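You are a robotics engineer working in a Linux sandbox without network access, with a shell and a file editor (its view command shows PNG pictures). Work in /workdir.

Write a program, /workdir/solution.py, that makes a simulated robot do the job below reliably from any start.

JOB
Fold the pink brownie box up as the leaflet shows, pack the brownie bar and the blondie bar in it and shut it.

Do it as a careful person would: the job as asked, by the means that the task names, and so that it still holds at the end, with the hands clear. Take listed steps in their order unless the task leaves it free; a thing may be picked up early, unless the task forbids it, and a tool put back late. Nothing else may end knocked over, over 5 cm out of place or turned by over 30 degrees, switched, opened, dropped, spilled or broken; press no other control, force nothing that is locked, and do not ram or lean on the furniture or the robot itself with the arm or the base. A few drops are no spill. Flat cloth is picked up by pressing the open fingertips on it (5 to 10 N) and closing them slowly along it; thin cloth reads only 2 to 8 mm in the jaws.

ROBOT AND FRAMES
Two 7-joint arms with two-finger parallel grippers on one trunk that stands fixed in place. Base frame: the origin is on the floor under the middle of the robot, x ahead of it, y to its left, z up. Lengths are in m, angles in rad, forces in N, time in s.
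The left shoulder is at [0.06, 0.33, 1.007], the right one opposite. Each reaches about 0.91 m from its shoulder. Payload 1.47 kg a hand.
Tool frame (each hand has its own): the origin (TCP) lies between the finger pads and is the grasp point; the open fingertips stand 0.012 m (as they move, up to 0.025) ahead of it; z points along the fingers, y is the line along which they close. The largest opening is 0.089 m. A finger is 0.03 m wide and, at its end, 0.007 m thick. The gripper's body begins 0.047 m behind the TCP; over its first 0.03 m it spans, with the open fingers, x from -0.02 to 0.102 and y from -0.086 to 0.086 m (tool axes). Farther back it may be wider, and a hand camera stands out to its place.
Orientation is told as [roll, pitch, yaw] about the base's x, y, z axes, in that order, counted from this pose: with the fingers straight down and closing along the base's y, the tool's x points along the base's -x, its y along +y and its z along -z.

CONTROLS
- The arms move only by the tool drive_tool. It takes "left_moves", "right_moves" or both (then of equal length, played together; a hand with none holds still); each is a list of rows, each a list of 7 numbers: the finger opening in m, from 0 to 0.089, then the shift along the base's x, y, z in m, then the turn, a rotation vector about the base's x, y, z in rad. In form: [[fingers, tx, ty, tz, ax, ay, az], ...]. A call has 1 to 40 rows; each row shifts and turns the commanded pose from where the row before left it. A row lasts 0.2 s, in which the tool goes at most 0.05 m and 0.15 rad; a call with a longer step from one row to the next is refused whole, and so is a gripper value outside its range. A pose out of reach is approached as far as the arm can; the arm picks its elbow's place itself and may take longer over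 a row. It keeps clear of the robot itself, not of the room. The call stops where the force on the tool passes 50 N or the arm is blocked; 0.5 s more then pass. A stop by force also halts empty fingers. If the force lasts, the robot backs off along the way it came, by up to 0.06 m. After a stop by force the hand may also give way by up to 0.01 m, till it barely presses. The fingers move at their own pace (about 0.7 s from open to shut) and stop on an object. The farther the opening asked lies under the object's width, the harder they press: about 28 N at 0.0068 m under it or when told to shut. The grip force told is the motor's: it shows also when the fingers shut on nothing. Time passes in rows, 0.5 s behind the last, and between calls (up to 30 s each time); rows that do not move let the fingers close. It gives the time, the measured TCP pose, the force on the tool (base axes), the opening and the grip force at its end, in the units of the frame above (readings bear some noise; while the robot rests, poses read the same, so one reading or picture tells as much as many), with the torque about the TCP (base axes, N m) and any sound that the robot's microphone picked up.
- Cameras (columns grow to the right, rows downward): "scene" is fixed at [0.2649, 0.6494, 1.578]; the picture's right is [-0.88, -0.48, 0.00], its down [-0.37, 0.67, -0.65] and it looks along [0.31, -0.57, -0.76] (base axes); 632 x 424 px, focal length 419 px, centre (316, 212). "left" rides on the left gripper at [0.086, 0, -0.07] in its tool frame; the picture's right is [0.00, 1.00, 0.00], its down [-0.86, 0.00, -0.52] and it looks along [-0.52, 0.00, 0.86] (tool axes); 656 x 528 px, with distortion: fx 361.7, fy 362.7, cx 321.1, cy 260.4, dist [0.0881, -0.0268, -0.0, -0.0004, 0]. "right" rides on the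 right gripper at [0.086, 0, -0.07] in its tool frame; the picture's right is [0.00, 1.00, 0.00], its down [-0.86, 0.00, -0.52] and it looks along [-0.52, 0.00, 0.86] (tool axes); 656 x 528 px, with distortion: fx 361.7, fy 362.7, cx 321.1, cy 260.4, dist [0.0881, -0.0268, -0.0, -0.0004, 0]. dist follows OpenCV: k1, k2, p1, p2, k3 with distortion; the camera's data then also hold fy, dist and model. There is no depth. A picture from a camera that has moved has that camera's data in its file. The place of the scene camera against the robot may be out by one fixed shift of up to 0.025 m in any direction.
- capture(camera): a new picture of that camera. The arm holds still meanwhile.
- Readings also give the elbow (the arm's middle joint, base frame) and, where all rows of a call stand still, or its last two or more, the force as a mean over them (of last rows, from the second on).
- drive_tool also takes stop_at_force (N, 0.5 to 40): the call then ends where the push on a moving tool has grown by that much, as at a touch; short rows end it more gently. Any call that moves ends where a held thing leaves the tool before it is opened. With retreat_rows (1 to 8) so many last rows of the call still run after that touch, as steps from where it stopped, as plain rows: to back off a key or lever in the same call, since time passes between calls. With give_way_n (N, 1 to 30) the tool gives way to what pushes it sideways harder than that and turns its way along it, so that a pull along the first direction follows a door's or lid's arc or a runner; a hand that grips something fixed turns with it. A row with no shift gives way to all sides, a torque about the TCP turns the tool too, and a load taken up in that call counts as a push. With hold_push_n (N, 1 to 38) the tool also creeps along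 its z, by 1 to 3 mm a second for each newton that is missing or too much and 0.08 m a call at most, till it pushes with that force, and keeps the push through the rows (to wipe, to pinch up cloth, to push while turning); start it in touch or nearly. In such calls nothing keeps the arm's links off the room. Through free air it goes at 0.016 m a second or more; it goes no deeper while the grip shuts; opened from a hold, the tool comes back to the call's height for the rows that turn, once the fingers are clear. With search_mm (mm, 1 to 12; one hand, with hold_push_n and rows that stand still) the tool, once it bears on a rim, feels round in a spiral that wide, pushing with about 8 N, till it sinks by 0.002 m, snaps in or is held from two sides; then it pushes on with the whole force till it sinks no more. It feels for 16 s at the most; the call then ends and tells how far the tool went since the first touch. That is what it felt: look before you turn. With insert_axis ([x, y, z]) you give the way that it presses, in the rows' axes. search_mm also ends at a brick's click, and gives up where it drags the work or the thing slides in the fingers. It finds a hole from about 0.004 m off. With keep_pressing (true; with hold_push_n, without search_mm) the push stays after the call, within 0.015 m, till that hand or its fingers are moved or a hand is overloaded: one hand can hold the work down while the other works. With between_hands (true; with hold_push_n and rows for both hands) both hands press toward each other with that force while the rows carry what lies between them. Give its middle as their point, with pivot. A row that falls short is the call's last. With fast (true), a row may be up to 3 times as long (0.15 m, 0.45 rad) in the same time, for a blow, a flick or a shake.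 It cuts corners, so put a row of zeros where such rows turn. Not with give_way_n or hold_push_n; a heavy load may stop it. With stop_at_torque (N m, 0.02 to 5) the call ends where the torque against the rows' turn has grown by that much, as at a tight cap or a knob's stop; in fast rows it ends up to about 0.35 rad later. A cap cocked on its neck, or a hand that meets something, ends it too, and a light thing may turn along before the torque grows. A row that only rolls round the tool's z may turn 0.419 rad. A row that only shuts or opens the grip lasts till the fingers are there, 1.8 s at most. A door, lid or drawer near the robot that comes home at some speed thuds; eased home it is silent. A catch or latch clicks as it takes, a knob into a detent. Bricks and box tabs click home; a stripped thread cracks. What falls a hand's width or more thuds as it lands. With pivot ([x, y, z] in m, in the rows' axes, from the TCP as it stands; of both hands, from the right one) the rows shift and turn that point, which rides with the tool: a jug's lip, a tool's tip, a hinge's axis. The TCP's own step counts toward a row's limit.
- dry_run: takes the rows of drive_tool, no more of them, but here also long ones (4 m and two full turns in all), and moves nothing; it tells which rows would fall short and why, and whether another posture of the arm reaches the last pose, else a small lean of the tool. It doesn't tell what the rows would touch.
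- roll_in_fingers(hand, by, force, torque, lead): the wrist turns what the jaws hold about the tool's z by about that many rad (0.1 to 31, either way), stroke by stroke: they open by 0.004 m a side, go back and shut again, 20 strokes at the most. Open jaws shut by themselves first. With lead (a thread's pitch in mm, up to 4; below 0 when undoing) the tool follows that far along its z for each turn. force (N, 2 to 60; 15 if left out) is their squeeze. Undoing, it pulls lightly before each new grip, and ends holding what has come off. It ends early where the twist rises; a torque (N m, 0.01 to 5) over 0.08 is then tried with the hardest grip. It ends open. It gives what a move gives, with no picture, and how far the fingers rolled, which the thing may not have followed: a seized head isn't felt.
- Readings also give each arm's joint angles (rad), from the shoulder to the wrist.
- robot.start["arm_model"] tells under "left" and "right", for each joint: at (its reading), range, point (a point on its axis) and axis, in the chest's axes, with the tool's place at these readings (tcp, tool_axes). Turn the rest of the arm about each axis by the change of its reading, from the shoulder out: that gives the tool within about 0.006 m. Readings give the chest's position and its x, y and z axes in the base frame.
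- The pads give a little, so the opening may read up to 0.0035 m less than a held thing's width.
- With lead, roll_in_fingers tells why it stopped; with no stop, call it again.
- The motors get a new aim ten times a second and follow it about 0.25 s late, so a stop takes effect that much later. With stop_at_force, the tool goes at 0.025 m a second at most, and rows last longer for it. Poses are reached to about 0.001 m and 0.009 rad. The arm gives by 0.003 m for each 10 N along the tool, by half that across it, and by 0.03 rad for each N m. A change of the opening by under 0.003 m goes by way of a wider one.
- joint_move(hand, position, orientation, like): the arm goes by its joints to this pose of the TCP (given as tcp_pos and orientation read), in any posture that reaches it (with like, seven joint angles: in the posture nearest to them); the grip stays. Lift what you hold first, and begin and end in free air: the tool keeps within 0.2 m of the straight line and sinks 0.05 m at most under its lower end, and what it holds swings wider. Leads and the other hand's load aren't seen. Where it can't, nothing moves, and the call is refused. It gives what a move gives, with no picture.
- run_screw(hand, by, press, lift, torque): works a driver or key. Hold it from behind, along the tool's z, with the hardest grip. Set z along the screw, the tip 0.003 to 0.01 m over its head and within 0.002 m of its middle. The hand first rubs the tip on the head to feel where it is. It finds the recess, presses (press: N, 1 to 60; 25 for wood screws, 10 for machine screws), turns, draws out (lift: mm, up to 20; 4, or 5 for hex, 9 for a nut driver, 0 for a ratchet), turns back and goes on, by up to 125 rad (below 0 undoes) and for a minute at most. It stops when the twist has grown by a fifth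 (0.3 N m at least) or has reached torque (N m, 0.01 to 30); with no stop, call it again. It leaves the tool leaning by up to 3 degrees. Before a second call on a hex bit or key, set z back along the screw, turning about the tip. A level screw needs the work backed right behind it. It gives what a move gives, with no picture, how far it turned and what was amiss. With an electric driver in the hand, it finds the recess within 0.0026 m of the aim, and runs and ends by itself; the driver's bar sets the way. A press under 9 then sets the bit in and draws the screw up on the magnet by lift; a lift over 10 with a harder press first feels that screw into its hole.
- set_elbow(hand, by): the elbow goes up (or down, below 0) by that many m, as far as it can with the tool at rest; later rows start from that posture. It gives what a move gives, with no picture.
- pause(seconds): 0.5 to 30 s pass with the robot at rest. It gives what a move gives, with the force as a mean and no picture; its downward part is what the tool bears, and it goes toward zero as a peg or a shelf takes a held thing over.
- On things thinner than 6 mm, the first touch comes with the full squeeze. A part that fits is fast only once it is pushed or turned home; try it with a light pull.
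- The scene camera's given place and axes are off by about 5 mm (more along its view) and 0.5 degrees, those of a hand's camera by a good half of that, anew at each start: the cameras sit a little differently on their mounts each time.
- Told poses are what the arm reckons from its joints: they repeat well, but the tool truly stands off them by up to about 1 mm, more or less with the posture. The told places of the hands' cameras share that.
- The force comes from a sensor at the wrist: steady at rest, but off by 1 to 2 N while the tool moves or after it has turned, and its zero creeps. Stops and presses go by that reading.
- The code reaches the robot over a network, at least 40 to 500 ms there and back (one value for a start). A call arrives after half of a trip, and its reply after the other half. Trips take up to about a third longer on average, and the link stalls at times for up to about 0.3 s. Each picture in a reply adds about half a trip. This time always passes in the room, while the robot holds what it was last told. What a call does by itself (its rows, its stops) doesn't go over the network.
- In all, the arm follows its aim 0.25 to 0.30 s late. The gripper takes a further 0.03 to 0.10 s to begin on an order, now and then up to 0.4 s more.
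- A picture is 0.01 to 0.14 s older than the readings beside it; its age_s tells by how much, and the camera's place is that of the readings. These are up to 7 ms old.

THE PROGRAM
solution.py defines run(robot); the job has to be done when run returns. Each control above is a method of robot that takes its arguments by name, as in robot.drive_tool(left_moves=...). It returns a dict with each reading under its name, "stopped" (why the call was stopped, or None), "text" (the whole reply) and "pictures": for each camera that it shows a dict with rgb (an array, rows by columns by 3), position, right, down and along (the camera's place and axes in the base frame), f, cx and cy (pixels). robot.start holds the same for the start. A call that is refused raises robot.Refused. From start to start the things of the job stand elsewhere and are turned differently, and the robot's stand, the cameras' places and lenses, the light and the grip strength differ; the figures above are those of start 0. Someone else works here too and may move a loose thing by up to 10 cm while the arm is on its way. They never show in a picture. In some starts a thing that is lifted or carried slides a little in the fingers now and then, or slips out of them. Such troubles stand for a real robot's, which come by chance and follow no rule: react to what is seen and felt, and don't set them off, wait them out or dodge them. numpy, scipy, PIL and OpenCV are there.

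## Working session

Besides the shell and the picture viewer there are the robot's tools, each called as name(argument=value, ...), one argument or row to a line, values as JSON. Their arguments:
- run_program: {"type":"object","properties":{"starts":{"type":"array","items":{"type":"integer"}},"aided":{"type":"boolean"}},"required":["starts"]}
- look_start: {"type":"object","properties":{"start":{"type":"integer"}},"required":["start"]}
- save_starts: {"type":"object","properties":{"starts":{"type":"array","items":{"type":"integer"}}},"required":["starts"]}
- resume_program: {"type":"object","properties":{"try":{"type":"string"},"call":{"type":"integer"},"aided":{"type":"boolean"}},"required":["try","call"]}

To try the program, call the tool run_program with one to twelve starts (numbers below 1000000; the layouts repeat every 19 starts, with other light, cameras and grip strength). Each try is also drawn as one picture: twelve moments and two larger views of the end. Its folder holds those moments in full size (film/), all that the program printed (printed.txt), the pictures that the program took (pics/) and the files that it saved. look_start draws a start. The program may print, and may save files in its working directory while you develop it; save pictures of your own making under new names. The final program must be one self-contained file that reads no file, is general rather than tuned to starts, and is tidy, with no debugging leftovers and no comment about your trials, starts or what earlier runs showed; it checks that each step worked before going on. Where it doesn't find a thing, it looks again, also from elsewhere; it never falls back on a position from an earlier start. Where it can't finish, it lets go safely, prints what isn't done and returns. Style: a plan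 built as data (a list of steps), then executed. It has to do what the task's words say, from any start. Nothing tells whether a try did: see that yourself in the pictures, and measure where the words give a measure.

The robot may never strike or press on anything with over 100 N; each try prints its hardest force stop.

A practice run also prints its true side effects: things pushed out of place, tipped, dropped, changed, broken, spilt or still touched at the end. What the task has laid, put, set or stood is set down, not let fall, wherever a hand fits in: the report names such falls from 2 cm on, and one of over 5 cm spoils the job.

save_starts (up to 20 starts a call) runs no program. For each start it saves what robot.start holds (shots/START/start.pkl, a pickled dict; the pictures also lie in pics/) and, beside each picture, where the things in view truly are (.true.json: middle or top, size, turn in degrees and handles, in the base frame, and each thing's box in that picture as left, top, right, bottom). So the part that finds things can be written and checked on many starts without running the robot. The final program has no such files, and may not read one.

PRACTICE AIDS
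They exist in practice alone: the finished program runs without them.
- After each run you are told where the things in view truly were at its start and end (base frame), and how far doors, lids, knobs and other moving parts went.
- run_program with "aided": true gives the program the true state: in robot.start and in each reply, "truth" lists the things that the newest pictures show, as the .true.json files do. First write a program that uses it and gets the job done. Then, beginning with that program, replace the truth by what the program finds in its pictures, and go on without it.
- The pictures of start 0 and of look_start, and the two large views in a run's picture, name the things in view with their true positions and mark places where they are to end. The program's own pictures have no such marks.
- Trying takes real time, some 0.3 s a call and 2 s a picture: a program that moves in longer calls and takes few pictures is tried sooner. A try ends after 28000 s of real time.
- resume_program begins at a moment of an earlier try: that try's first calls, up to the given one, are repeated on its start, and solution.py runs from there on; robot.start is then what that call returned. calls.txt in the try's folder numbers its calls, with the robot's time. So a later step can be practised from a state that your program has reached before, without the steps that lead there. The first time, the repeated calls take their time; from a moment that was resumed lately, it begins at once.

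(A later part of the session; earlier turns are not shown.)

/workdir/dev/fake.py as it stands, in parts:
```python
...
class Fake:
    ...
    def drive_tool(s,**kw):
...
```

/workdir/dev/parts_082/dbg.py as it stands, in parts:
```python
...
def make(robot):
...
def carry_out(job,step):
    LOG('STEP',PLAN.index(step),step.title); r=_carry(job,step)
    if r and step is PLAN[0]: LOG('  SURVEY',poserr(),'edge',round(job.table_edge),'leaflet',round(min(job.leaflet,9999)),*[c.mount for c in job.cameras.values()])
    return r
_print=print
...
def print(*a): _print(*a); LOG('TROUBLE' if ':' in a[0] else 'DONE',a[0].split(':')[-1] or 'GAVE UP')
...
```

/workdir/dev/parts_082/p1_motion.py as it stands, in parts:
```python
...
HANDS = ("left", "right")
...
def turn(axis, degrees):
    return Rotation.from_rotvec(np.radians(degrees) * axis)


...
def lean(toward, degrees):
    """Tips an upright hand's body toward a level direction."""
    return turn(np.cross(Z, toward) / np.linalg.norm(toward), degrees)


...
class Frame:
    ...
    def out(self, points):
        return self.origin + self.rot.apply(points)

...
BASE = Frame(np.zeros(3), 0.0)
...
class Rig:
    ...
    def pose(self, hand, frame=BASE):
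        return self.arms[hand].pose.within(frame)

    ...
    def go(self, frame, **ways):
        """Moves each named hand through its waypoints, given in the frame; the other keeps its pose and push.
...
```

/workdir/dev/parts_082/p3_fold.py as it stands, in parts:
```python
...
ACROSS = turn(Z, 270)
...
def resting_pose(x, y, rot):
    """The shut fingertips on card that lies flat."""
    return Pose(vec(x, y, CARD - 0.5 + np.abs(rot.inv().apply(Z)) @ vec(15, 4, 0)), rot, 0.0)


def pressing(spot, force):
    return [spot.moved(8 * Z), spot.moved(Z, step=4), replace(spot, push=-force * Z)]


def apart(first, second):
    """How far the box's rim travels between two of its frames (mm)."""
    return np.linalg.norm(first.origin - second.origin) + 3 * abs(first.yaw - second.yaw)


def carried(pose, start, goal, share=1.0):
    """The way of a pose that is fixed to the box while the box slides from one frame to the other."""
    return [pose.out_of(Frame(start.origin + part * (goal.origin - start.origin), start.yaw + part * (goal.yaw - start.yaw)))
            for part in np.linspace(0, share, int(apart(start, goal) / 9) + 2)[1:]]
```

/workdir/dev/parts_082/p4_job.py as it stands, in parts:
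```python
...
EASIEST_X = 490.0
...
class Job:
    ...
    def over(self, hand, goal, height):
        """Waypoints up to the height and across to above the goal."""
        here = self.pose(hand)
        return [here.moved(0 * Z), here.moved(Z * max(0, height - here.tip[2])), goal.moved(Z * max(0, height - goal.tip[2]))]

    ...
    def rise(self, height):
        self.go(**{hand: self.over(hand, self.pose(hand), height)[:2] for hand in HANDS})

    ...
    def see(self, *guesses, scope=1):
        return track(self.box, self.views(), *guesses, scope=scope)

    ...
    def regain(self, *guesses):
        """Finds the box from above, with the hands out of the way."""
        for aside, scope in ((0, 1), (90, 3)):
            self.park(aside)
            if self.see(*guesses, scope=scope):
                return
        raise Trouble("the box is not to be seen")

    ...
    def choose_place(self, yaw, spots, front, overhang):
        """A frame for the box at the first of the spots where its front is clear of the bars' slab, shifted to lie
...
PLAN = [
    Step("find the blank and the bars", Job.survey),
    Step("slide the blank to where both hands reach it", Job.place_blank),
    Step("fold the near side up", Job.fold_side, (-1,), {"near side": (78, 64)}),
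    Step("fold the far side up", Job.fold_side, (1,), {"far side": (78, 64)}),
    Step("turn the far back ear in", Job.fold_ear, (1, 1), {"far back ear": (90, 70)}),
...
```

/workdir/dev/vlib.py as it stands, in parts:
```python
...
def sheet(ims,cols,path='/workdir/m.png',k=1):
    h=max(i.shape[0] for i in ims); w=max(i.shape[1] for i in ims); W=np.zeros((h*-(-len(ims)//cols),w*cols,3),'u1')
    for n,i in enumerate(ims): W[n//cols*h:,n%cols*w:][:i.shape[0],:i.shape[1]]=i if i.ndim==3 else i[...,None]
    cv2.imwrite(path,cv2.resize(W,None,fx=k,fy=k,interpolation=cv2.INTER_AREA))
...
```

View /workdir/m.png

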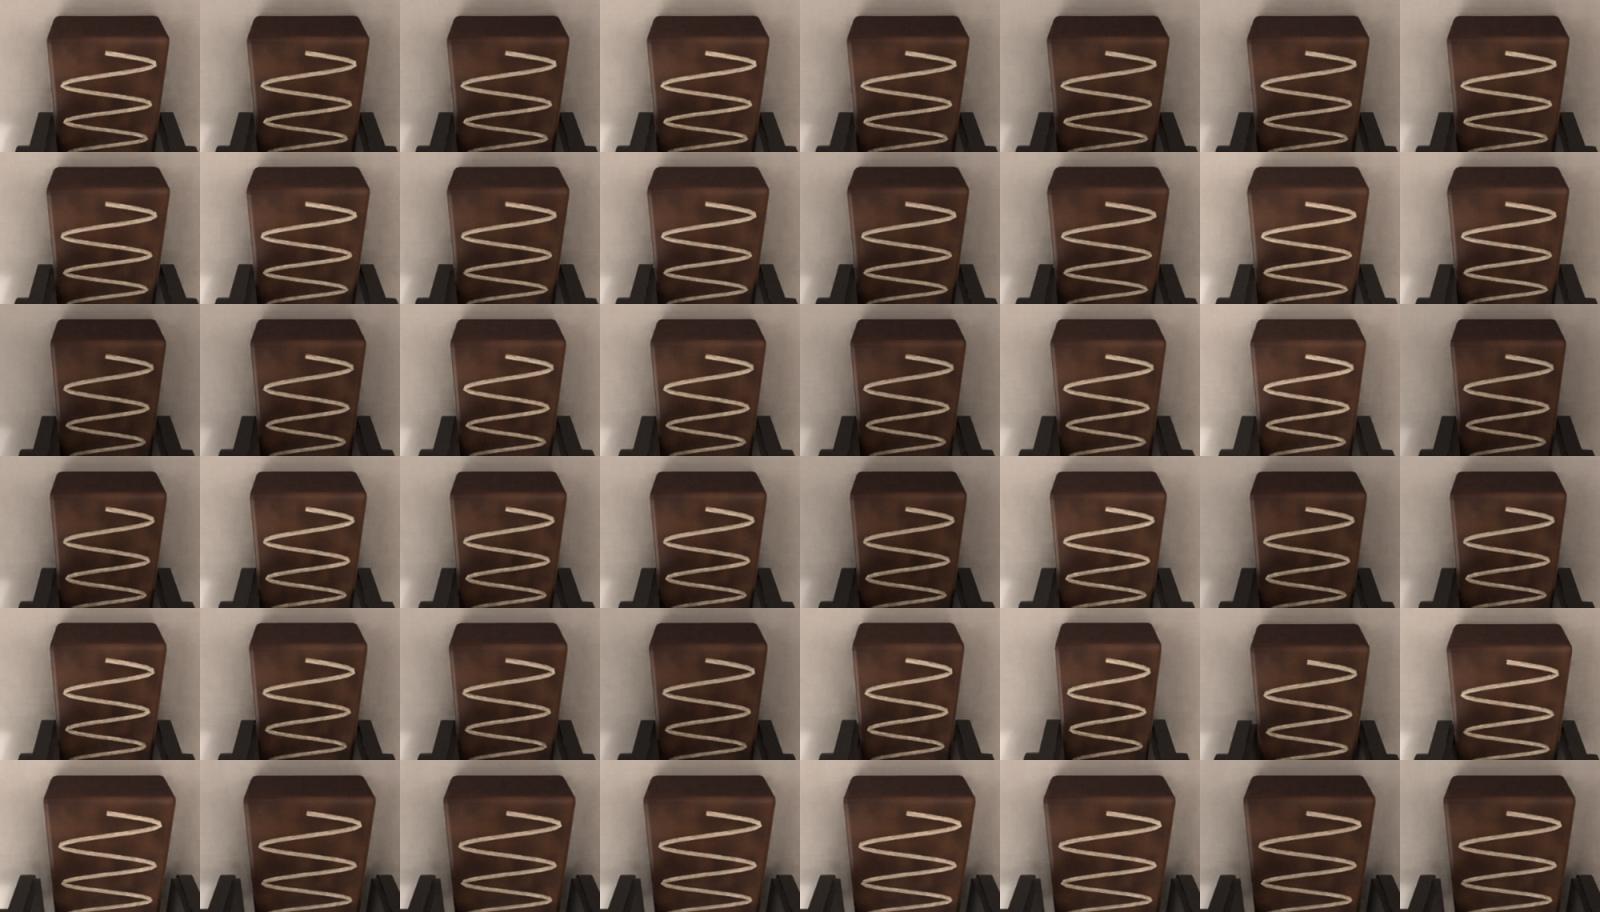

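```bash
cd /workdir; cat > /tmp/a.py <<'E'
import glob,numpy as np
array=np.array; inf=np.inf
def Frame(**k): return k
R=[]
for d in sorted(glob.glob('/workdir/runs/0[4-8]*_start*')):
    try: L=[eval(l) for l in open(d+'/joints.txt')]
    except Exception as e: continue
    if len(L)<100: continue
    shut=[l['right_gripper_force'] for l in L if l['cmd']['right'][3]==0 and l['right_gripper_force']>5]
    o=[f"{l['cmd']['right'][3]:.1f}:{l['right_gripper_width']*1e3:.1f}/{l['right_gripper_force']:.1f}" for l in L if l['tag'] in('carry','put_in','pick_up') and 28<l['right_gripper_width']*1e3<47]
    if o: R.append((np.median(shut),d.split('/')[-1],o[0],o[-1]))
for r in sorted(R): print(*r)
E
python3 - < /tmp/a.py; sed -n '/pack the brownie/,/pack the blondie/p' runs/054_start28/log.txt | cut -c1-200 | head -20
```

```text
16.6 078_start85 41.5:42.3/1.1 41.5:44.1/6.8
16.7 081_start77 35.0:37.1/7.1 38.0:43.2/13.3
17.3 081_start87 35.0:38.0/6.6 38.0:43.6/11.2
17.7 044_start3 38.0:39.5/3.2 38.0:43.2/13.4
18.6 044_start8 38.0:39.1/4.0 38.0:43.3/13.3
19.2 054_start44 35.0:37.6/6.4 38.0:43.5/11.0
19.4 052_start32 35.0:38.0/6.8 38.0:43.3/13.9
20.0 078_start73 41.5:41.5/1.4 41.5:43.7/9.2
20.5 044_start2 38.0:39.1/3.8 38.0:42.8/15.6
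20.6 078_start69 41.5:42.2/1.4 41.5:44.0/6.9
20.7 052_start31 35.0:36.7/5.9 38.0:43.2/14.9
20.9 078_start67 41.5:41.6/1.5 41.5:44.0/7.0
21.0 054_start39 35.0:36.9/7.0 38.0:43.1/14.3
21.1 052_start26 35.0:37.2/6.3 38.0:43.2/14.5
21.4 044_start11 38.0:39.6/4.8 38.0:43.3/16.3
21.6 078_start75 41.5:41.7/1.2 41.5:44.0/6.1
21.7 078_start68 41.5:42.1/1.4 41.5:43.6/9.1
21.8 044_start4 38.0:39.3/4.2 38.0:43.2/13.2
22.1 081_start79 35.0:37.2/6.9 38.0:43.2/16.1
22.1 081_start86 35.0:37.7/6.2 38.0:43.2/13.4
22.2 044_start5 38.0:39.3/4.0 38.0:43.2/15.6
22.2 049_start15 34.0:35.6/7.7 38.0:43.2/15.5
22.2 052_start35 35.0:37.2/5.9 38.0:43.3/13.9
22.2 054_start46 35.0:37.2/6.6 38.0:43.2/15.7
22.2 078_start70 41.5:42.5/2.5 41.5:41.3/0.1
22.3 049_start10 34.0:36.8/7.4 38.0:43.2/14.7
22.3 081_start78 35.0:36.7/6.1 38.0:43.2/16.2
22.3 081_start82 35.0:37.6/6.0 38.0:43.2/12.3
22.3 081_start84 35.0:36.4/5.9 38.0:42.8/16.4
22.4 052_start24 35.0:37.2/7.3 38.0:43.2/15.8
22.4 054_start42 35.0:37.2/6.2 38.0:43.3/13.4
22.4 078_start72 41.5:42.0/2.0 41.5:44.1/6.9
22.4 081_start88 35.0:36.7/6.0 38.0:43.1/16.1
22.5 044_start1 38.0:36.0/21.1 38.0:43.2/15.3
22.5 049_start18 34.0:35.3/3.7 38.0:42.8/17.8
22.5 049_start6 34.0:36.5/6.8 38.0:43.1/15.9
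22.5 052_start19 35.0:37.6/6.3 38.0:43.2/15.9
22.5 054_start40 35.0:37.2/5.8 38.0:43.2/14.6
22.5 054_start41 35.0:37.1/6.7 38.0:43.2/13.9
22.5 081_start76 35.0:37.5/7.5 38.0:43.2/15.6
22.6 052_start33 35.0:36.9/6.0 38.0:43.2/16.9
22.6 052_start36 35.0:37.2/7.1 38.0:42.8/15.2
22.6 054_start30 35.0:37.4/6.5 38.0:43.0/15.7
22.6 078_start71 41.5:41.8/1.5 41.5:44.0/7.6
22.6 081_start81 35.0:36.9/5.3 38.0:42.3/15.2
22.7 054_start28 35.0:36.4/6.0 35.0:35.9/2.9
22.7 054_start47 35.0:36.7/6.3 38.0:43.2/16.0
22.7 054_start48 35.0:37.2/6.5 38.0:43.3/16.0
22.7 081_start80 35.0:36.5/5.9 38.0:42.8/19.1
22.7 081_start83 35.0:37.1/6.6 38.0:43.2/16.2
STEP 15 pack the brownie bar
410 #213 pack l[1.1 250.2 224.7]g59 F[-1 0 -0] rF[1 0 22]
415 #214 pick_up r[-131.1 -212.3 80.5]g70 F[1 0 0]
  BAR brownie True [355.4 -57.4 800. ] -77 ERR[1.4 1.6 0. ]0 tilt0
417 #217 pick_up r[-130.6 -212.4 12.2]g70 F[1 0 1]
419 #218 pick_up r[-130.1 -212.6 12.6]g36 F[1 0 -0]
TROUBLE  the bar is not in the fingers
420 #219 let_go l[1 250.4 224.2]g60 F[-1 -0 -0]
421 #220 let_go r[-130.1 -212.6 12.6]g36 F[1 0 -0]
423 #221 rise l[1 250.4 224.2]g60 F[-1 -0 -0] r[-130.3 -212.8 110.9]g37 F[1 0 -1]
425 #222 park r[-20.2 -129.1 169.9]g60 F[1 0 0] heard: thud
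426 #223 park l[0.2 170.5 224]g59 F[-1 0 -0]
  SEE at[491.2 152.  784. ]-1.5 ERR[-0.4  1.1  0.2]-0.0 {}  [(351, 354), (352, 356)]
430 #227 pack l[0.7 249.4 224.8]g60 F[-1 -0 -0]
433 #228 packed r[0.2 -40.4 131.7]g89 F[1 0 1]
  BAR brownie False [491.2 152.  796.8] -77 ERR[134.2 210.   -3.2]-2 tilt0
436 #230 pick_up r[-130.4 -213.8 80.9]g70 F[1 0 1]
  BAR brownie True [358.2 -56.1 800. ] -75 ERR[1.2 1.9 0. ]-0 tilt0
438 #233 pick_up r[-128.2 -211.4 12.8]g70 F[0 0 1]
442 #235 pick_up r[-127.2 -211.6 12.1]g36 F[1 0 0]
```

```bash
cd /workdir
cat > dev/gb.py <<'E'
import numpy as np
def run(robot):
    def raw(g,n,dz=0): return robot.drive_tool(right_moves=[[round(float(g),1)/1e3,0,0,dz/1e3/n,0,0,0]]*n)
    def px():
        g=np.asarray(robot.capture(camera='right')['pictures']['right']['rgb'],float)[215:265,200:450,2]; w=[]
        for row in g:
            hi=np.median(np.r_[row[:12],row[-12:]]); lo=np.percentile(row,20); d=np.clip((hi-row)/(hi-lo),0,1); i=np.nonzero(d>.5)[0]
            a,b=i[0],i[-1]; w.append(d[a-3:a+3].sum()+d[b-2:b+4].sum()+b-a-5)
        return np.median(w)
    z0=raw(58,3)['right_tcp_pos'][2]*1e3; unit=46/px(); W=46
    for d in DOWN:
        z=raw(W+12,2)['right_tcp_pos'][2]*1e3
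        rs=[raw(W+12,3,z0-z-d),raw(W-DEPTH,7),raw(W-DEPTH,8,d),raw(W-DEPTH,8)]
        raw(W+12,8); w=px()*unit
        print(d,round(W,1),*[f"{r['right_gripper_width']*1e3-W:.1f}/{r['right_gripper_force']:.0f}/{r['right_wrist_force'][2]:.0f}{'S' if r['stopped'] else ''}" for r in rs[1:]],round(w-W,1)); W=w
E
(echo "DEPTH=8;DOWN=[9,9,9,9,9,11,11,11,11,11,14,14,14,14]"; cat dev/gb.py) > solution.py
```

```text
(no output)
```

resume_program(
  try="082_start99",
  call=209,
)

```text
start 99: the program ran to its end; ended at 582 s after 100 calls; force stops 0; side effects: bake brownie broken; picture: runs/087_start99/film.png
truly, at the start (base frame, m): pink brownie box middle [0.489, 0.17, 0.785], turned 35.0 degrees; brownie bar middle [0.477, -0.096, 0.8], turned -85.0 degrees; pink brownie box inside top [0.488, 0.171, 0.787], turned 35.0 degrees; blondie bar middle [0.567, -0.088, 0.8], turned -85.0 degrees; pink brownie box back wall middle [0.429, 0.256, 0.785], turned to -0.0 degrees (shut 90.0, open 0.0); pink brownie box left side middle [0.407, 0.112, 0.785], turned to 0.0 degrees (shut 90.0, open 0.0); pink brownie box left back ear middle [0.346, 0.198, 0.785], turned to 0.0 degrees (shut 90.0, open 0.0); pink brownie box right side middle [0.572, 0.227, 0.785], turned to -0.0 degrees (shut 90.0, open 0.0); pink brownie box right back ear middle [0.511, 0.313, 0.785], turned to 0.0 degrees (shut 90.0, open 0.0); pink brownie box front wall middle [0.55, 0.083, 0.785], turned to -0.0 degrees (shut 90.0, open 0.0); pink brownie box lid middle [0.371, 0.339, 0.785], turned to -0.0 degrees (shut 90.0, open 0.0); pink brownie box left front ear middle [0.468, 0.024, 0.785], turned to -0.0 degrees (shut 90.0, open 0.0); serving slab middle [0.522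, -0.092, 0.787], turned -85.0 degrees; pink brownie box left lid wing middle [0.295, 0.289, 0.785], turned to 0.0 degrees (shut 90.0, open 0.0); pink brownie box wall top middle [0.565, 0.06, 0.785], turned to -0.0 degrees (shut 90.0, open 0.0); pink brownie box right lid wing middle [0.443, 0.393, 0.785], turned to 0.0 degrees (shut 90.0, open 0.0)
truly, at the end (base frame, m): pink brownie box middle [0.493, 0.102, 0.785], turned -2.0 degrees; brownie bar middle [0.482, -0.101, 0.8], turned -85.0 degrees; pink brownie box inside top [0.493, 0.103, 0.787], turned -2.0 degrees; blondie bar middle [0.569, -0.088, 0.8], turned -85.0 degrees; serving slab middle [0.524, -0.092, 0.787], turned -85.0 degrees; pink brownie box lid flap middle [0.5, 0.309, 0.942], turned to 89.7 degrees (shut 90.0, open 0.0); pink brownie box front wall middle [0.49, 0.02, 0.809], turned to 89.4 degrees (shut 90.0, open 0.0); pink brownie box wall top middle [0.49, 0.023, 0.833], turned to 88.4 degrees (shut 90.0, open 0.0); pink brownie box inner wall middle [0.49, 0.027, 0.81], turned to 90.7 degrees (shut 90.0, open 0.0); pink brownie box left front ear middle [0.442, 0.025, 0.81], turned to 89.6 degrees (shut 90.0, open 0.0); pink brownie box right front ear middle [0.538, 0.022, 0.81], turned to 89.6 degrees (shut 90.0, open 0.0); pink brownie box lid middle [0.498, 0.272, 0.873], turned to 6.1 degrees (shut 90.0, open 0.0); pink brownie box right lid wing middle [0.584, 0.262, 0.884], turned to 42.1 degrees (shut 90.0, open 0.0); pink brownie box left lid wing middle [0.414, 0.266, 0.885], turned to 49.9 degrees (shut 90.0, open 0.0); pink brownie box left side middle [0.416, 0.104, 0.809], turned to 89.1 degrees (shut 90.0, open 0.0); pink brownie box right side middle [0.57, 0.099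, 0.809], turned to 89.1 degrees (shut 90.0, open 0.0)
truly, parts that move: pink brownie box back wall turns from 90 (shut) to 0 (open) degrees: -0 at the start, -0 to -0 on the way, -0 at the end; pink brownie box left side turns from 90 (shut) to 0 (open) degrees: 0 at the start, 0 to 89.1 on the way, 89.1 at the end; pink brownie box left back ear turns from 90 (shut) to 0 (open) degrees: 0 at the start, 0 to 0 on the way, 0 at the end; pink brownie box right side turns from 90 (shut) to 0 (open) degrees: -0 at the start, -0 to 89.1 on the way, 89.1 at the end; pink brownie box right back ear turns from 90 (shut) to 0 (open) degrees: 0 at the start, 0 to 0 on the way, 0 at the end; pink brownie box front wall turns from 90 (shut) to 0 (open) degrees: -0 at the start, -0 to 89.4 on the way, 89.4 at the end; pink brownie box lid turns from 90 (shut) to 0 (open) degrees: -0 at the start, -0 to 6.1 on the way, 6.1 at the end; pink brownie box left front ear turns from 90 (shut) to 0 (open) degrees: -0 at the start, -0 to 89.6 on the way, 89.6 at the end
9 46 -8.0/4/2 -7.7/4/-2 -7.7/4/-2 -0.5
9 45.5 -6.6/4/1 -6.6/4/-2 -6.6/4/-2 -0.1
9 45.4 -7.8/4/2 -7.8/5/-2 -7.8/5/-2 -0.1
9 45.2 -8.5/8/4 -8.8/6/-2 -8.8/6/-2 -0.6
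9 44.6 -6.6/5/4 -7.0/4/-1 -7.0/4/-2 0.1
11 44.6 -7.3/2/0S -7.3/2/-2 -7.3/2/-2 -4.9
11 39.7 -6.0/9/8 -6.6/8/-2 -6.6/8/-2 1.6
11 41.3 -6.6/4/8 -6.6/5/-2 -6.6/5/-2 -0.0
11 41.3 -6.6/7/8 -6.9/6/-2 -6.9/5/-2 -0.4
11 40.9 -6.2/7/8 -6.5/6/-2 -6.5/6/-2 0.1
14 41.1 -6.4/9/12 -6.7/6/-2 -6.7/5/-2 -0.4
14 40.7 -6.7/6/14 -6.7/6/-2 -6.7/6/-2 0.1
14 40.8 -6.1/9/13 -6.8/6/-1 -6.8/6/-2 -0.3
14 40.5 -6.1/8/13 -6.8/7/-1 -6.8/7/-2 -0.1
```

```bash
cd /workdir/dev; cp solution_082.py ../solution.py; cat > /tmp/a.py <<'E'
from vlib import *
ims=[]
for d in sorted(glob.glob('/workdir/runs/082_start*')):
    R=sorted(glob.glob(d+'/pics/*_right.png')); L=sorted(glob.glob(d+'/pics/*_left.png'))
    for f in (R[-5],R[-1]):
        im=cv2.imread(f); cv2.putText(im,d.split('start')[-1],(10,50),0,2,(0,255,0),3); ims.append(im)
sheet(ims,6,k=0.42)
E
python3 - < /tmp/a.py; cat ../runs/082_start12[36]/printed.txt; sed -n 17,45p ../runs/082_start126/calls.txt | tr '\n' ';'; cat parts/p3_fold.py; grep -B4 -A3 -m2 "TROUBLE" ../runs/078_start85/log.txt | cut -c1-330
```

```text
slide the blank to where both hands reach it: stopped in row 14 (left hand): the force on the tool passed its limit at 50 N (the readings are from after the stop); the commanded pose is now the measured one
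The box is folded, packed and shut.
slide the blank to where both hands reach it: stopped in row 3 (left hand): the force on the tool passed its limit at 50 N (the readings are from after the stop); the commanded pose is now the measured one
slide the blank to where both hands reach it: stopped in row 4 (left hand): the force on the tool passed its limit at 50 N (the readings are from after the stop); the commanded pose is now the measured one
The box is folded, packed and shut.
17 38.6 s drive_tool;18 39.7 s drive_tool;19 40.8 s drive_tool;20 44.0 s drive_tool;21 44.4 s capture;22 45.0 s capture;23 47.5 s drive_tool;24 48.9 s drive_tool;25 50.2 s drive_tool;26 51.5 s drive_tool;27 53.4 s drive_tool;28 55.1 s drive_tool;29 57.0 s drive_tool;30 57.4 s capture;31 57.9 s capture;32 61.1 s drive_tool;33 61.5 s capture;34 62.1 s capture;35 64.6 s drive_tool;36 66.2 s drive_tool;37 67.6 s drive_tool;38 68.9 s drive_tool;39 70.8 s drive_tool;40 72.5 s drive_tool;41 74.3 s drive_tool;42 74.7 s capture;43 75.3 s capture;44 78.4 s drive_tool;45 78.8 s capture;

# ---------------------------------------------------------------- folding

ACROSS = turn(Z, 270)
ALONG = turn(Z, 180)
UPRIGHT = Rotation.identity()
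OTHER = {"left": "right", "right": "left"}


@dataclass
class Panel:
    """A panel to be raised by its free edge: a point on its hinge, the level direction in which it folds, its length,
    the hand's turn and opening, and how far the touching side of the finger lies from the hand's middle."""
    hinge: np.ndarray
    inward: np.ndarray
    length: float
    wrist: Rotation
    gap: float = 30.0
    lead: float = 15.0

    def radial(self, angle):
        return -self.inward * cos(angle) + Z * sin(angle)

    def tangent(self, angle):
        return self.inward * sin(angle) + Z * cos(angle)

    def pad(self, angle, beyond, drop, tilt, squeeze, lift):
        """The pose with the outer pad against the free edge, its tip dropped below that edge."""
        tilted = lean(-self.inward, tilt)
        edge = self.hinge + HALF * Z + (self.length + beyond) * self.radial(angle) - HALF * self.tangent(angle)
        corner = edge - drop * self.radial(max(angle, 90 - tilt))
        return Pose(corner + tilted.apply(self.inward) * self.lead, tilted * self.wrist, self.gap,
                    lift * self.tangent(angle) - squeeze * self.radial(angle))

    def stroke(self, stations):
        """One pose per row through the stations, each given as the arguments of pad."""
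        stations, poses = np.array(stations, float), [self.pad(*stations[0])]
        for last, goal in zip(stations, stations[1:]):
            count = max(1, int(np.ceil(np.max(np.abs(goal - last) / vec(6, 5, 5, 6, 7, 7)))))
            poses += [self.pad(*station) for station in np.linspace(last, goal, count + 1)[1:]]
        return poses


def touch_edge(squeeze):
    return [(0, 9, -6, 8, 0, 0), (0, 9, -1, 8, 0, 0), (0, 5, 0, 8, 0, -3), (0, 0, 0, 8, 2, -3),
            (0, -2, 0, 8, squeeze, -3), (0, -2, 0, 8, squeeze, -3), (0, -2, 0, 8, squeeze, 0)]


def rolling_pose(wall, bend, beyond=0.0):
    """The inner fingertip on the inner wall, for a front wall at this angle with this bend over its top."""
    def along(angle):
        return vec(0, -cos(angle), sin(angle))
    tilt, radius = np.interp(bend, (90, 160), (20, 0)), np.interp(bend, (0, 70, 180), (34, 41, 39)) + beyond
    tilted, outward = lean(-Y, tilt), along(wall + bend - 90)
    stand_off = HALF - np.min(tilted.apply([[0, 0, 0], [0, 4, 0], [0, 7, 1.5]]) @ outward)
    corner = (vec(0, -81.5, HALF) + 48 * along(wall) + 7 * along(wall + np.interp(bend, (0, 88, 110, 135), (0, 70, 70, 105)))
              + radius * along(wall + bend) + stand_off * outward)
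    gap = 56.0 if bend < 95 else (corner[1] + 83.5) / cos(tilt)
    return Pose(corner - tilted.apply(Y) * gap / 2, tilted, gap)


def pinching_pose(y, z, tilt, told=None, press=0.0):
    """The inner fingertip at this place by the inner wall's foot, the outer finger behind the front wall."""
    tilted, gap = lean(Y, tilt), (y + 83 + 38 * sin(tilt)) / cos(tilt)
    return Pose(vec(0, y, z) - tilted.apply(Y) * gap / 2, tilted, gap if told is None else told, -press * Z)


def on_lid(angle, pose):
    """Carries a pose, given from the shut lid's hinge, along with the lid; it is shut at 180 degrees."""
    swing = turn(X, angle - 180)
    return replace(pose, tip=vec(0, 81.5, HALF + 48) + swing.apply(pose.tip), rot=swing * pose.rot)


def cupping_pose(angle, x, force=0, pitch=30):
    """The open left hand with one fingertip on the lid's outside and the other against the far wing."""
    rot = turn(Y, 16) * turn(X, pitch)
    return on_lid(angle, Pose(vec(x, -120, -19.5) + rot.apply([-38, 15, 0]), rot * ACROSS, 76, -force * X, 20))


def poking_pose(angle, x, force=0):
    """The shut right hand against the near wing."""
    rot = turn(Y, -16) * turn(X, 45)
    return on_lid(angle, Pose(vec(-x, -110, -19.5) - rot.apply(15 * X), rot, 0, force * X, 20))


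def resting_pose(x, y, rot):
    """The shut fingertips on card that lies flat."""
    return Pose(vec(x, y, CARD - 0.5 + np.abs(rot.inv().apply(Z)) @ vec(15, 4, 0)), rot, 0.0)


def pressing(spot, force):
    return [spot.moved(8 * Z), spot.moved(Z, step=4), replace(spot, push=-force * Z)]


def apart(first, second):
    """How far the box's rim travels between two of its frames (mm)."""
    return np.linalg.norm(first.origin - second.origin) + 3 * abs(first.yaw - second.yaw)


def carried(pose, start, goal, share=1.0):
    """The way of a pose that is fixed to the box while the box slides from one frame to the other."""
    return [pose.out_of(Frame(start.origin + part * (goal.origin - start.origin), start.yaw + part * (goal.yaw - start.yaw)))
            for part in np.linspace(0, share, int(apart(start, goal) / 9) + 2)[1:]]
44 #20 drag l[-0.1 154.9 30.2]g0 F[-0 -2 0] r[-0.4 -104.2 30.7]g0 F[1 1 -1]
  SEE at[370.1 223.4 784.2]10.9 {}  [(157, 159), (157, 159)]
46 #23 drag l[-0.6 154.9 1.9]g0 F[-2 -4 11] r[0.2 -104.9 2.5]g0 F[-0 0 10]
50 #24 drag l[179.6 149.7 2.3]g0 F[-2 -2 3] r[90.5 -95 3]g0 F[1 -0 1] stopped in row 19 (left hand): the force on the tool passed its limit at 50 N (the readings are from after the stop); the commanded pose is now the me
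TROUBLE  the force on the tool passed its limit at 50 N (the readings are from after the stop); the commanded pose is now the measured one
51 #25 let_go l[179 148.5 2.7]g0 F[-1 -3 0]
52 #26 let_go r[90.1 -94.5 3.4]g0 F[0 1 -0]
54 #27 rise l[179.1 148.9 111.2]g0 F[-1 -2 0] r[90.4 -95.6 110.2]g0 F[0 0 -1]
```

View /workdir/m.png

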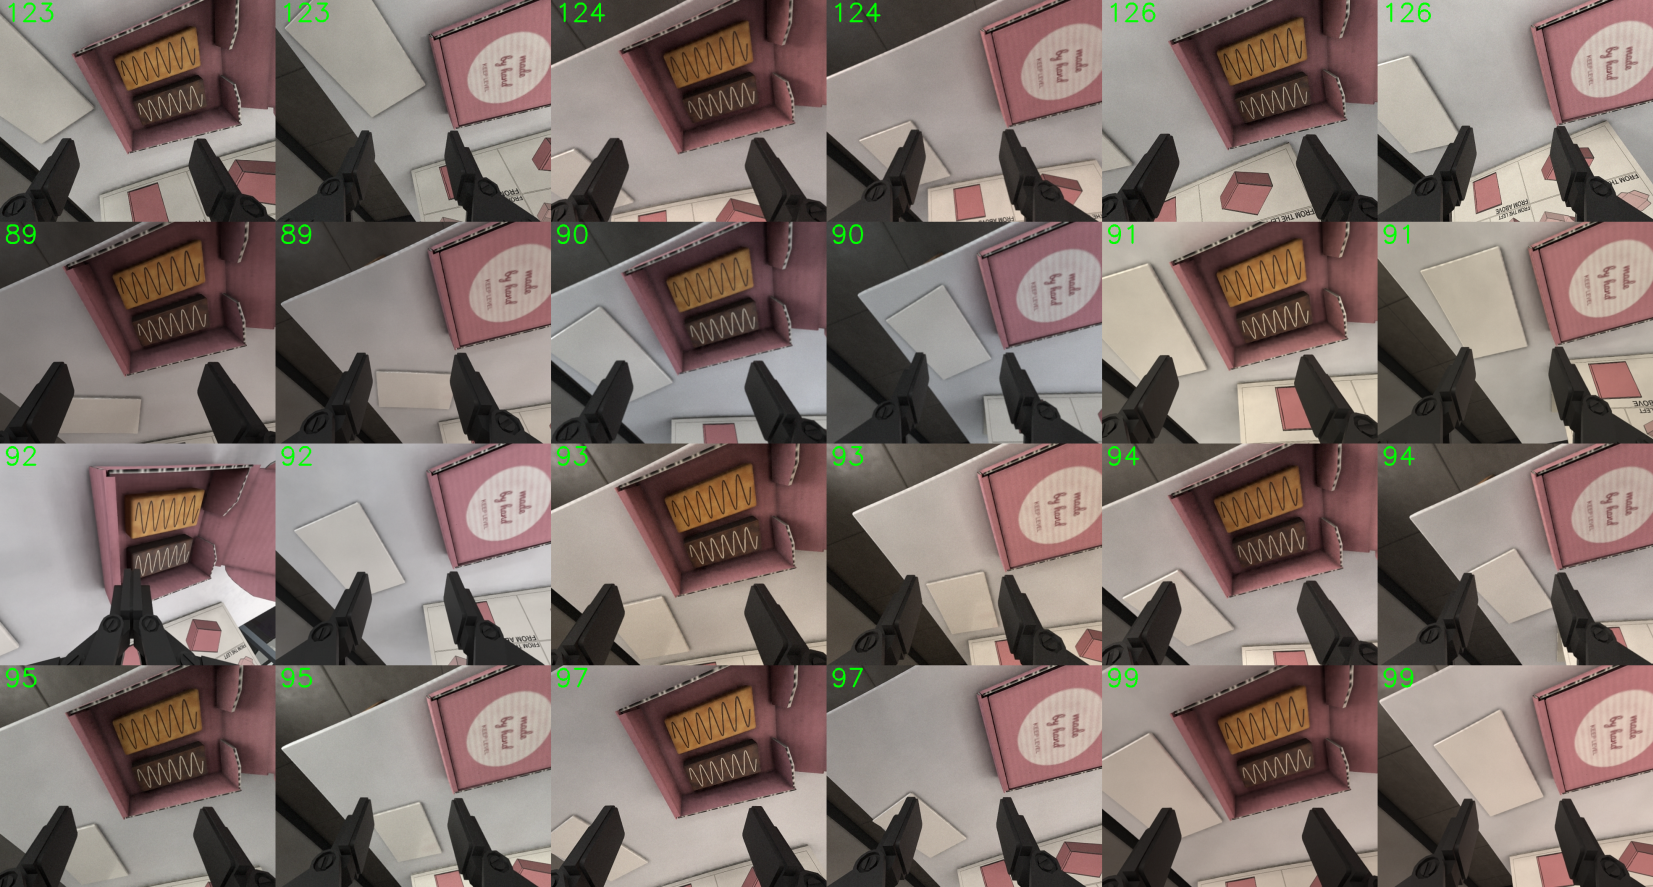

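```bash
cd /workdir; sed -n 305,375p dev/parts/p4_job.py; cat > solution.py <<'E'
import numpy as np
from scipy.spatial.transform import Rotation as R
def run(robot):
    s=robot.start; P={h:np.array(s[h+'_tcp_pos']) for h in('left','right')}; Q={h:R.from_euler('xyz',s[h+'_orientation']) for h in P}
    last=[s]
    def mv(l,r,n,g=0,w=(0,0,0)):
        last[0]=robot.drive_tool(left_moves=[[g/1e3,*map(float,np.array(l)/n),*map(float,np.array(w)/n)]]*n,right_moves=[[0,*map(float,np.array(r)/n),0,0,0]]*n); return last[0]
    def at(h): return np.array(last[0][h+'_tcp_pos'])
    def press(tilt,g):
        up={h:(0,0,P[h][2]-at(h)[2]) for h in P}; mv(up['left'],up['right'],2,g)
        w=(R.from_rotvec([-np.radians(tilt),0,0])*Q['left']*R.from_euler('xyz',last[0]['left_orientation']).inv()).as_rotvec()
        up={h:(0,0,P[h][2]-at(h)[2]) for h in P}; mv(up['left'],up['right'],3,g,w)
        r=mv((0,0,-.035),(0,0,-.035),8,g); return round(r['left_wrist_force'][2])
    for tilt,g in ((0,0),(8,0),(0,6),(0,0),(8,0)):
        o=[press(tilt,g)]
        for k in range(10):
            d=(P['left'][0]+(.08 if at('left')[0]<P['left'][0]+.04 else 0)-at('left')[0],0,0)
            r=mv(d,d,12,g); o.append('S' if r['stopped'] else '.')
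            if r['stopped']: press(tilt,g)
        print(tilt,g,*o)
E
```

```text
            raise Trouble("the tabs did not click")
        self.locked = True

    def clicks(self):
        return self.rig.heard.count("click")

    def press_ears(self):
        """Bears on the back ears, which brings the sides upright and the front ears down under the wall's top."""
        ears = Pose(vec(0, 82, 52), ACROSS, 88.9, step=6)
        self.go(left=self.hop("left", ears.moved(12 * Z), 75))
        self.go(left=[ears, replace(ears, push=-6 * Z), Pose(vec(0, 82, 43), ACROSS, 77, -6 * Z, 5),
                      Pose(vec(0, 82, 36.5), ACROSS, 77, -11 * Z, 5)])
        self.look({"near side": 91, "far side": 91})

    def roll_inner_wall(self):
        """Stands the front wall up and rolls the inner wall over the ears. Halfway the left hand leaves them
        for the floor, since the sides, pressed in, would keep the wall's top from taking its full crease."""
        wall, bend = self.box.state["front wall"], np.clip(self.box.state["wall top"] + self.box.state["inner wall"], 0, 70)
        if self.rolled:
            self.hold("left", TRAY_SPOT, 20)
            front = Panel(-81.5 * Y, Y, 49, UPRIGHT, 88.0, 44.0)
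            way = front.stroke([(max(14, wall - 15), 14, 9, 20, 0, 0), (max(20, wall), 2, 9, 20, 0, 0), (90, 0, 9, 30, 0, 0)])
            way += [replace(front, gap=56.0, lead=28.0).pad(90, 0, 9, 30, 0, 0)]
        else:
            self.press_ears()
            way = [rolling_pose(wall - 14, max(0, bend - 25), 18)] + [rolling_pose(now, bend) for now in np.linspace(wall, 90, 6)]
            way += [rolling_pose(90, now) for now in np.linspace(bend, 90, 10)]
        self.go(right=self.hop("right", way[0], 110) + way[1:])
        if not self.rolled:
            self.go(left=self.over("left", TRAY_SPOT, 64) + pressing(TRAY_SPOT, 12))
        for bends in ((110, 120, 130), (140,) + (150,) * 20):
            self.go(right=[rolling_pose(90, now) for now in bends])
        self.rolled = True

    def seat_tabs(self):
        """Pinches the double wall shut, then rocks it while pressing down, which draws the tabs into their slots."""
        for station in ((-49, 12, 4), (-52, 6, 8), (-56, 6, 8), (-60, 8, 8, 0), (-66, 9, 8, 0), (-72, 10, 6, 0), (-74, 10, 0, 0), (-74, 7, 0, 0)):
            self.go(right=[pinching_pose(*station)])
        closed = self.rig.opening("right") < 14
        for station in ((7, 0, 0, 10), (6, 6, 0, 12), (5, 10, 0, 12)) if closed else ():
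            self.go(right=[pinching_pose(-74, *station)])
        self.go(right=[Pose(vec(0, -78, 9), UPRIGHT, 24), Pose(vec(0, -86, 12), UPRIGHT, 60)])
        self.go(right=[Pose(vec(0, -86, 75), UPRIGHT, 60)])
        self.box.state.update({"front wall": 90.0, "wall top": 90.0, "inner wall": 90.0})
        self.look(*[] if self.clicks() else [{"front wall": 90}, {"front wall": 52, "wall top": 50, "inner wall": 66}])
        if self.box.state["front wall"] < 78:
            raise Trouble("the tabs did not find their slots")

    def fold_wing(self, side):
        """Bends a wing only to upright: it has to stay springy, since its friction is what keeps the lid shut."""
        panel = Panel(vec(71.8 * side, 235, 0), -side * X, 37.9, ACROSS)
        self.make_way(panel)
        self.hold("right", resting_pose(35, 190, lean(-Y, 30)) if side < 0 else resting_pose(-10, 185, turn(Z, -25) * lean(-Y, 30)), 28, 75)
        self.pry(SIDES[side] + " wing", panel)
        self.crease(panel, 92, 0, 37)

    def make_way(self, panel):
        """Draws the right hand back over the tray and takes the left one to a panel of the lid."""
        self.go(right=self.over("right", Pose(vec(0, np.clip(self.pose("right").tip[1], 0, 90), 80), lean(-Y, 20), 0), 75))
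        self.go(left=self.over("left", panel.pad(*touch_edge(0)[0]), 70))

    def fold_flap(self):
        panel = Panel(282.3 * Y, -Y, 39.2, ALONG)
        self.make_way(panel)
        self.hold("right", resting_pose(0, 190, lean(-Y, 30)), 28, 75)
        self.pry("flap", panel)
        panel = replace(panel, gap=0.0, lead=-6.5)
        self.go(left=self.hop("left", panel.pad(22, 10, 9, 8, 0, 0), 32))
        self.crease(panel, 152, 5, 84)

    def raise_back(self):
```

resume_program(
  try="082_start126",
  call=20,
)

```text
start 126: the program ran to its end; ended at 237 s after 65 calls; force stops 0; side effects: bake box roll is still touched; bake box inner is still touched; picture: runs/088_start126/film.png
truly, at the start (base frame, m): pink brownie box middle [0.383, 0.038, 0.785], turned -8.0 degrees; brownie bar middle [0.515, -0.253, 0.8], turned 84.0 degrees; pink brownie box inside top [0.383, 0.039, 0.787], turned -8.0 degrees; blondie bar middle [0.425, -0.243, 0.8], turned 84.0 degrees; serving slab middle [0.47, -0.248, 0.787], turned 84.0 degrees; pink brownie box inner wall middle [0.361, -0.121, 0.785], turned to 0.0 degrees (shut 90.0, open 0.0); pink brownie box back wall middle [0.398, 0.142, 0.785], turned to -0.0 degrees (shut 90.0, open 0.0); pink brownie box wall top middle [0.365, -0.094, 0.785], turned to -0.0 degrees (shut 90.0, open 0.0); pink brownie box left side middle [0.283, 0.052, 0.785], turned to -0.0 degrees (shut 90.0, open 0.0); pink brownie box right side middle [0.483, 0.023, 0.785], turned to -0.0 degrees (shut 90.0, open 0.0); pink brownie box right front ear middle [0.468, -0.083, 0.785], turned to -0.0 degrees (shut 90.0, open 0.0); pink brownie box left back ear middle [0.298, 0.156, 0.785], turned to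 0.0 degrees (shut 90.0, open 0.0); pink brownie box right back ear middle [0.497, 0.128, 0.785], turned to 0.0 degrees (shut 90.0, open 0.0); pink brownie box front wall middle [0.368, -0.067, 0.785], turned to -0.0 degrees (shut 90.0, open 0.0); pink brownie box left front ear middle [0.269, -0.055, 0.785], turned to -0.0 degrees (shut 90.0, open 0.0); pink brownie box lid middle [0.412, 0.242, 0.785], turned to 0.0 degrees (shut 90.0, open 0.0)
truly, at the end (base frame, m): pink brownie box middle [0.484, 0.025, 0.785], turned -30.0 degrees; brownie bar middle [0.515, -0.253, 0.8], turned 84.0 degrees; pink brownie box inside top [0.484, 0.026, 0.787], turned -30.0 degrees; blondie bar middle [0.425, -0.243, 0.8], turned 84.0 degrees; pink brownie box left back ear middle [0.448, 0.166, 0.785], turned to 0.0 degrees (shut 90.0, open 0.0); pink brownie box wall top middle [0.418, -0.091, 0.785], turned to -0.1 degrees (shut 90.0, open 0.0); pink brownie box inner wall middle [0.404, -0.114, 0.785], turned to 0.6 degrees (shut 90.0, open 0.0); pink brownie box front wall middle [0.431, -0.067, 0.785], turned to -0.1 degrees (shut 90.0, open 0.0); pink brownie box left front ear middle [0.343, -0.019, 0.785], turned to 0.1 degrees (shut 90.0, open 0.0); pink brownie box left lid wing middle [0.508, 0.252, 0.785], turned to 0.1 degrees (shut 90.0, open 0.0); pink brownie box left side middle [0.396, 0.075, 0.785], turned to 0.1 degrees (shut 90.0, open 0.0); pink brownie box back wall middle [0.536, 0.117, 0.785], turned to 0.0 degrees (shut 90.0, open 0.0); pink brownie box right front ear middle [0.518, -0.118, 0.785], turned to 0.0 degrees (shut 90.0, open 0.0); pink brownie box lid middle [0.586, 0.204, 0.785], turned to -0.0 degrees (shut 90.0, open 0.0); serving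 slab middle [0.47, -0.248, 0.787], turned 84.0 degrees; pink brownie box right side middle [0.571, -0.025, 0.785], turned to 0.5 degrees (shut 90.0, open 0.0)
truly, parts that move: pink brownie box inner wall turns from 90 (shut) to 0 (open) degrees: 0 at the start, 0 to 0.6 on the way, 0.6 at the end; pink brownie box back wall turns from 90 (shut) to 0 (open) degrees: -0 at the start, -0.1 to -0 on the way, 0 at the end; pink brownie box wall top turns from 90 (shut) to 0 (open) degrees: -0 at the start, -0.1 to 1.4 on the way, -0.1 at the end; pink brownie box left side turns from 90 (shut) to 0 (open) degrees: -0 at the start, -0.2 to 0.2 on the way, 0.1 at the end; pink brownie box right side turns from 90 (shut) to 0 (open) degrees: -0 at the start, -0 to 0.5 on the way, 0.5 at the end; pink brownie box right front ear turns from 90 (shut) to 0 (open) degrees: -0 at the start, -0 to 0.1 on the way, 0 at the end; pink brownie box left back ear turns from 90 (shut) to 0 (open) degrees: 0 at the start, -0.2 to 0 on the way, 0 at the end; pink brownie box right back ear turns from 90 (shut) to 0 (open) degrees: 0 at the start, 0 to 1.4 on the way, 0.8 at the end
0 0 20 . . . . . . . . . .
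8 0 24 . . . . . . . . . .
0 6 22 . . . . . . . . . .
0 0 20 . . . . . . . . . .
8 0 20 . . . . . . . . . .
```

```bash
cd /workdir/dev; cat mk.py main.py; cat > md.py <<'E'
V=dict(tilt=0,force=12)
def drag(self):
        frame, flat = self.box.frame, True
        inboard = np.clip(self.table_edge + 35 - frame.out(155 * Y)[0], 0, 50)
        spots = {"right": resting_pose(0, -105, turn(Z, -20 - max(0, frame.yaw)) * lean(-Y, 15)),
                 "left": resting_pose(inboard, 155, lean(Y,V['tilt'])*ACROSS)}
        self.go(**{hand: self.over(hand, spot, 30) for hand, spot in spots.items()})
        self.go(**{hand: pressing(spot, V['force']) for hand, spot in spots.items()})
        self.rig.go(BASE, **{hand: carried(self.pose(hand), self.box.frame, self.place, 1.2) for hand in HANDS})
def run(robot):
    job=make(robot); carry_out(job,PLAN[0]); a=job.box.frame
    b=job.choose_place(-8, [(EASIEST_X, y) for y in range(150, 320, 5)], ((85, 135, 150), (-205, -160, 300)), 118)
    for tilt,force in ((0,12),(8,12),(0,20))*2:
        V.update(tilt=tilt,force=force); o=[]
        for goal in (b,a)*2:
            job.place=goal
            try: drag(job); o.append('.'); job.box.state.update(zip("xyz", goal.origin), yaw=goal.yaw)
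            except Trouble as t: o.append('S'+str(t)[15:24])
            job.rise(110)
            if not job.see(): job.regain()
            o.append(round(apart(job.box.frame,goal)))
        _print(tilt,force,*o)
E
python3 mk.py md.py
```

```text
# usage: mk.py main.py [try call]  -> solution.py (debug build; with resume state)
import sys,glob,pickle,re
s=''.join(open(f).read() for f in sorted(glob.glob('/workdir/dev/parts/p[0-8]*.py')))+open('/workdir/dev/parts/dbg.py').read()
R=None
class Frame:
    def __init__(s,origin,yaw): s.o,s.y=origin,yaw
    def __repr__(s): return f"Frame(vec(*{s.o}),{float(s.y)})"
import numpy as np
array=list; inf=1e9
if len(sys.argv)>2:
    d=glob.glob(f'/workdir/runs/{sys.argv[2]}*')[0]
    R=[x for x in map(eval,open(d+'/joints.txt')) if x['call']==int(sys.argv[3])][-1]
    R={k:R[k] for k in('cmd','job','call')}
    R['arm_model']=pickle.load(open('/workdir/shots/%d/start.pkl'%(int(d.split('start')[-1])%19),'rb'))['arm_model']
open('/workdir/solution.py','w').write(s+f'RESUME={R!r}\n'+open(sys.argv[1]).read())
def run(robot):
    play(make(robot),PLAN)
```

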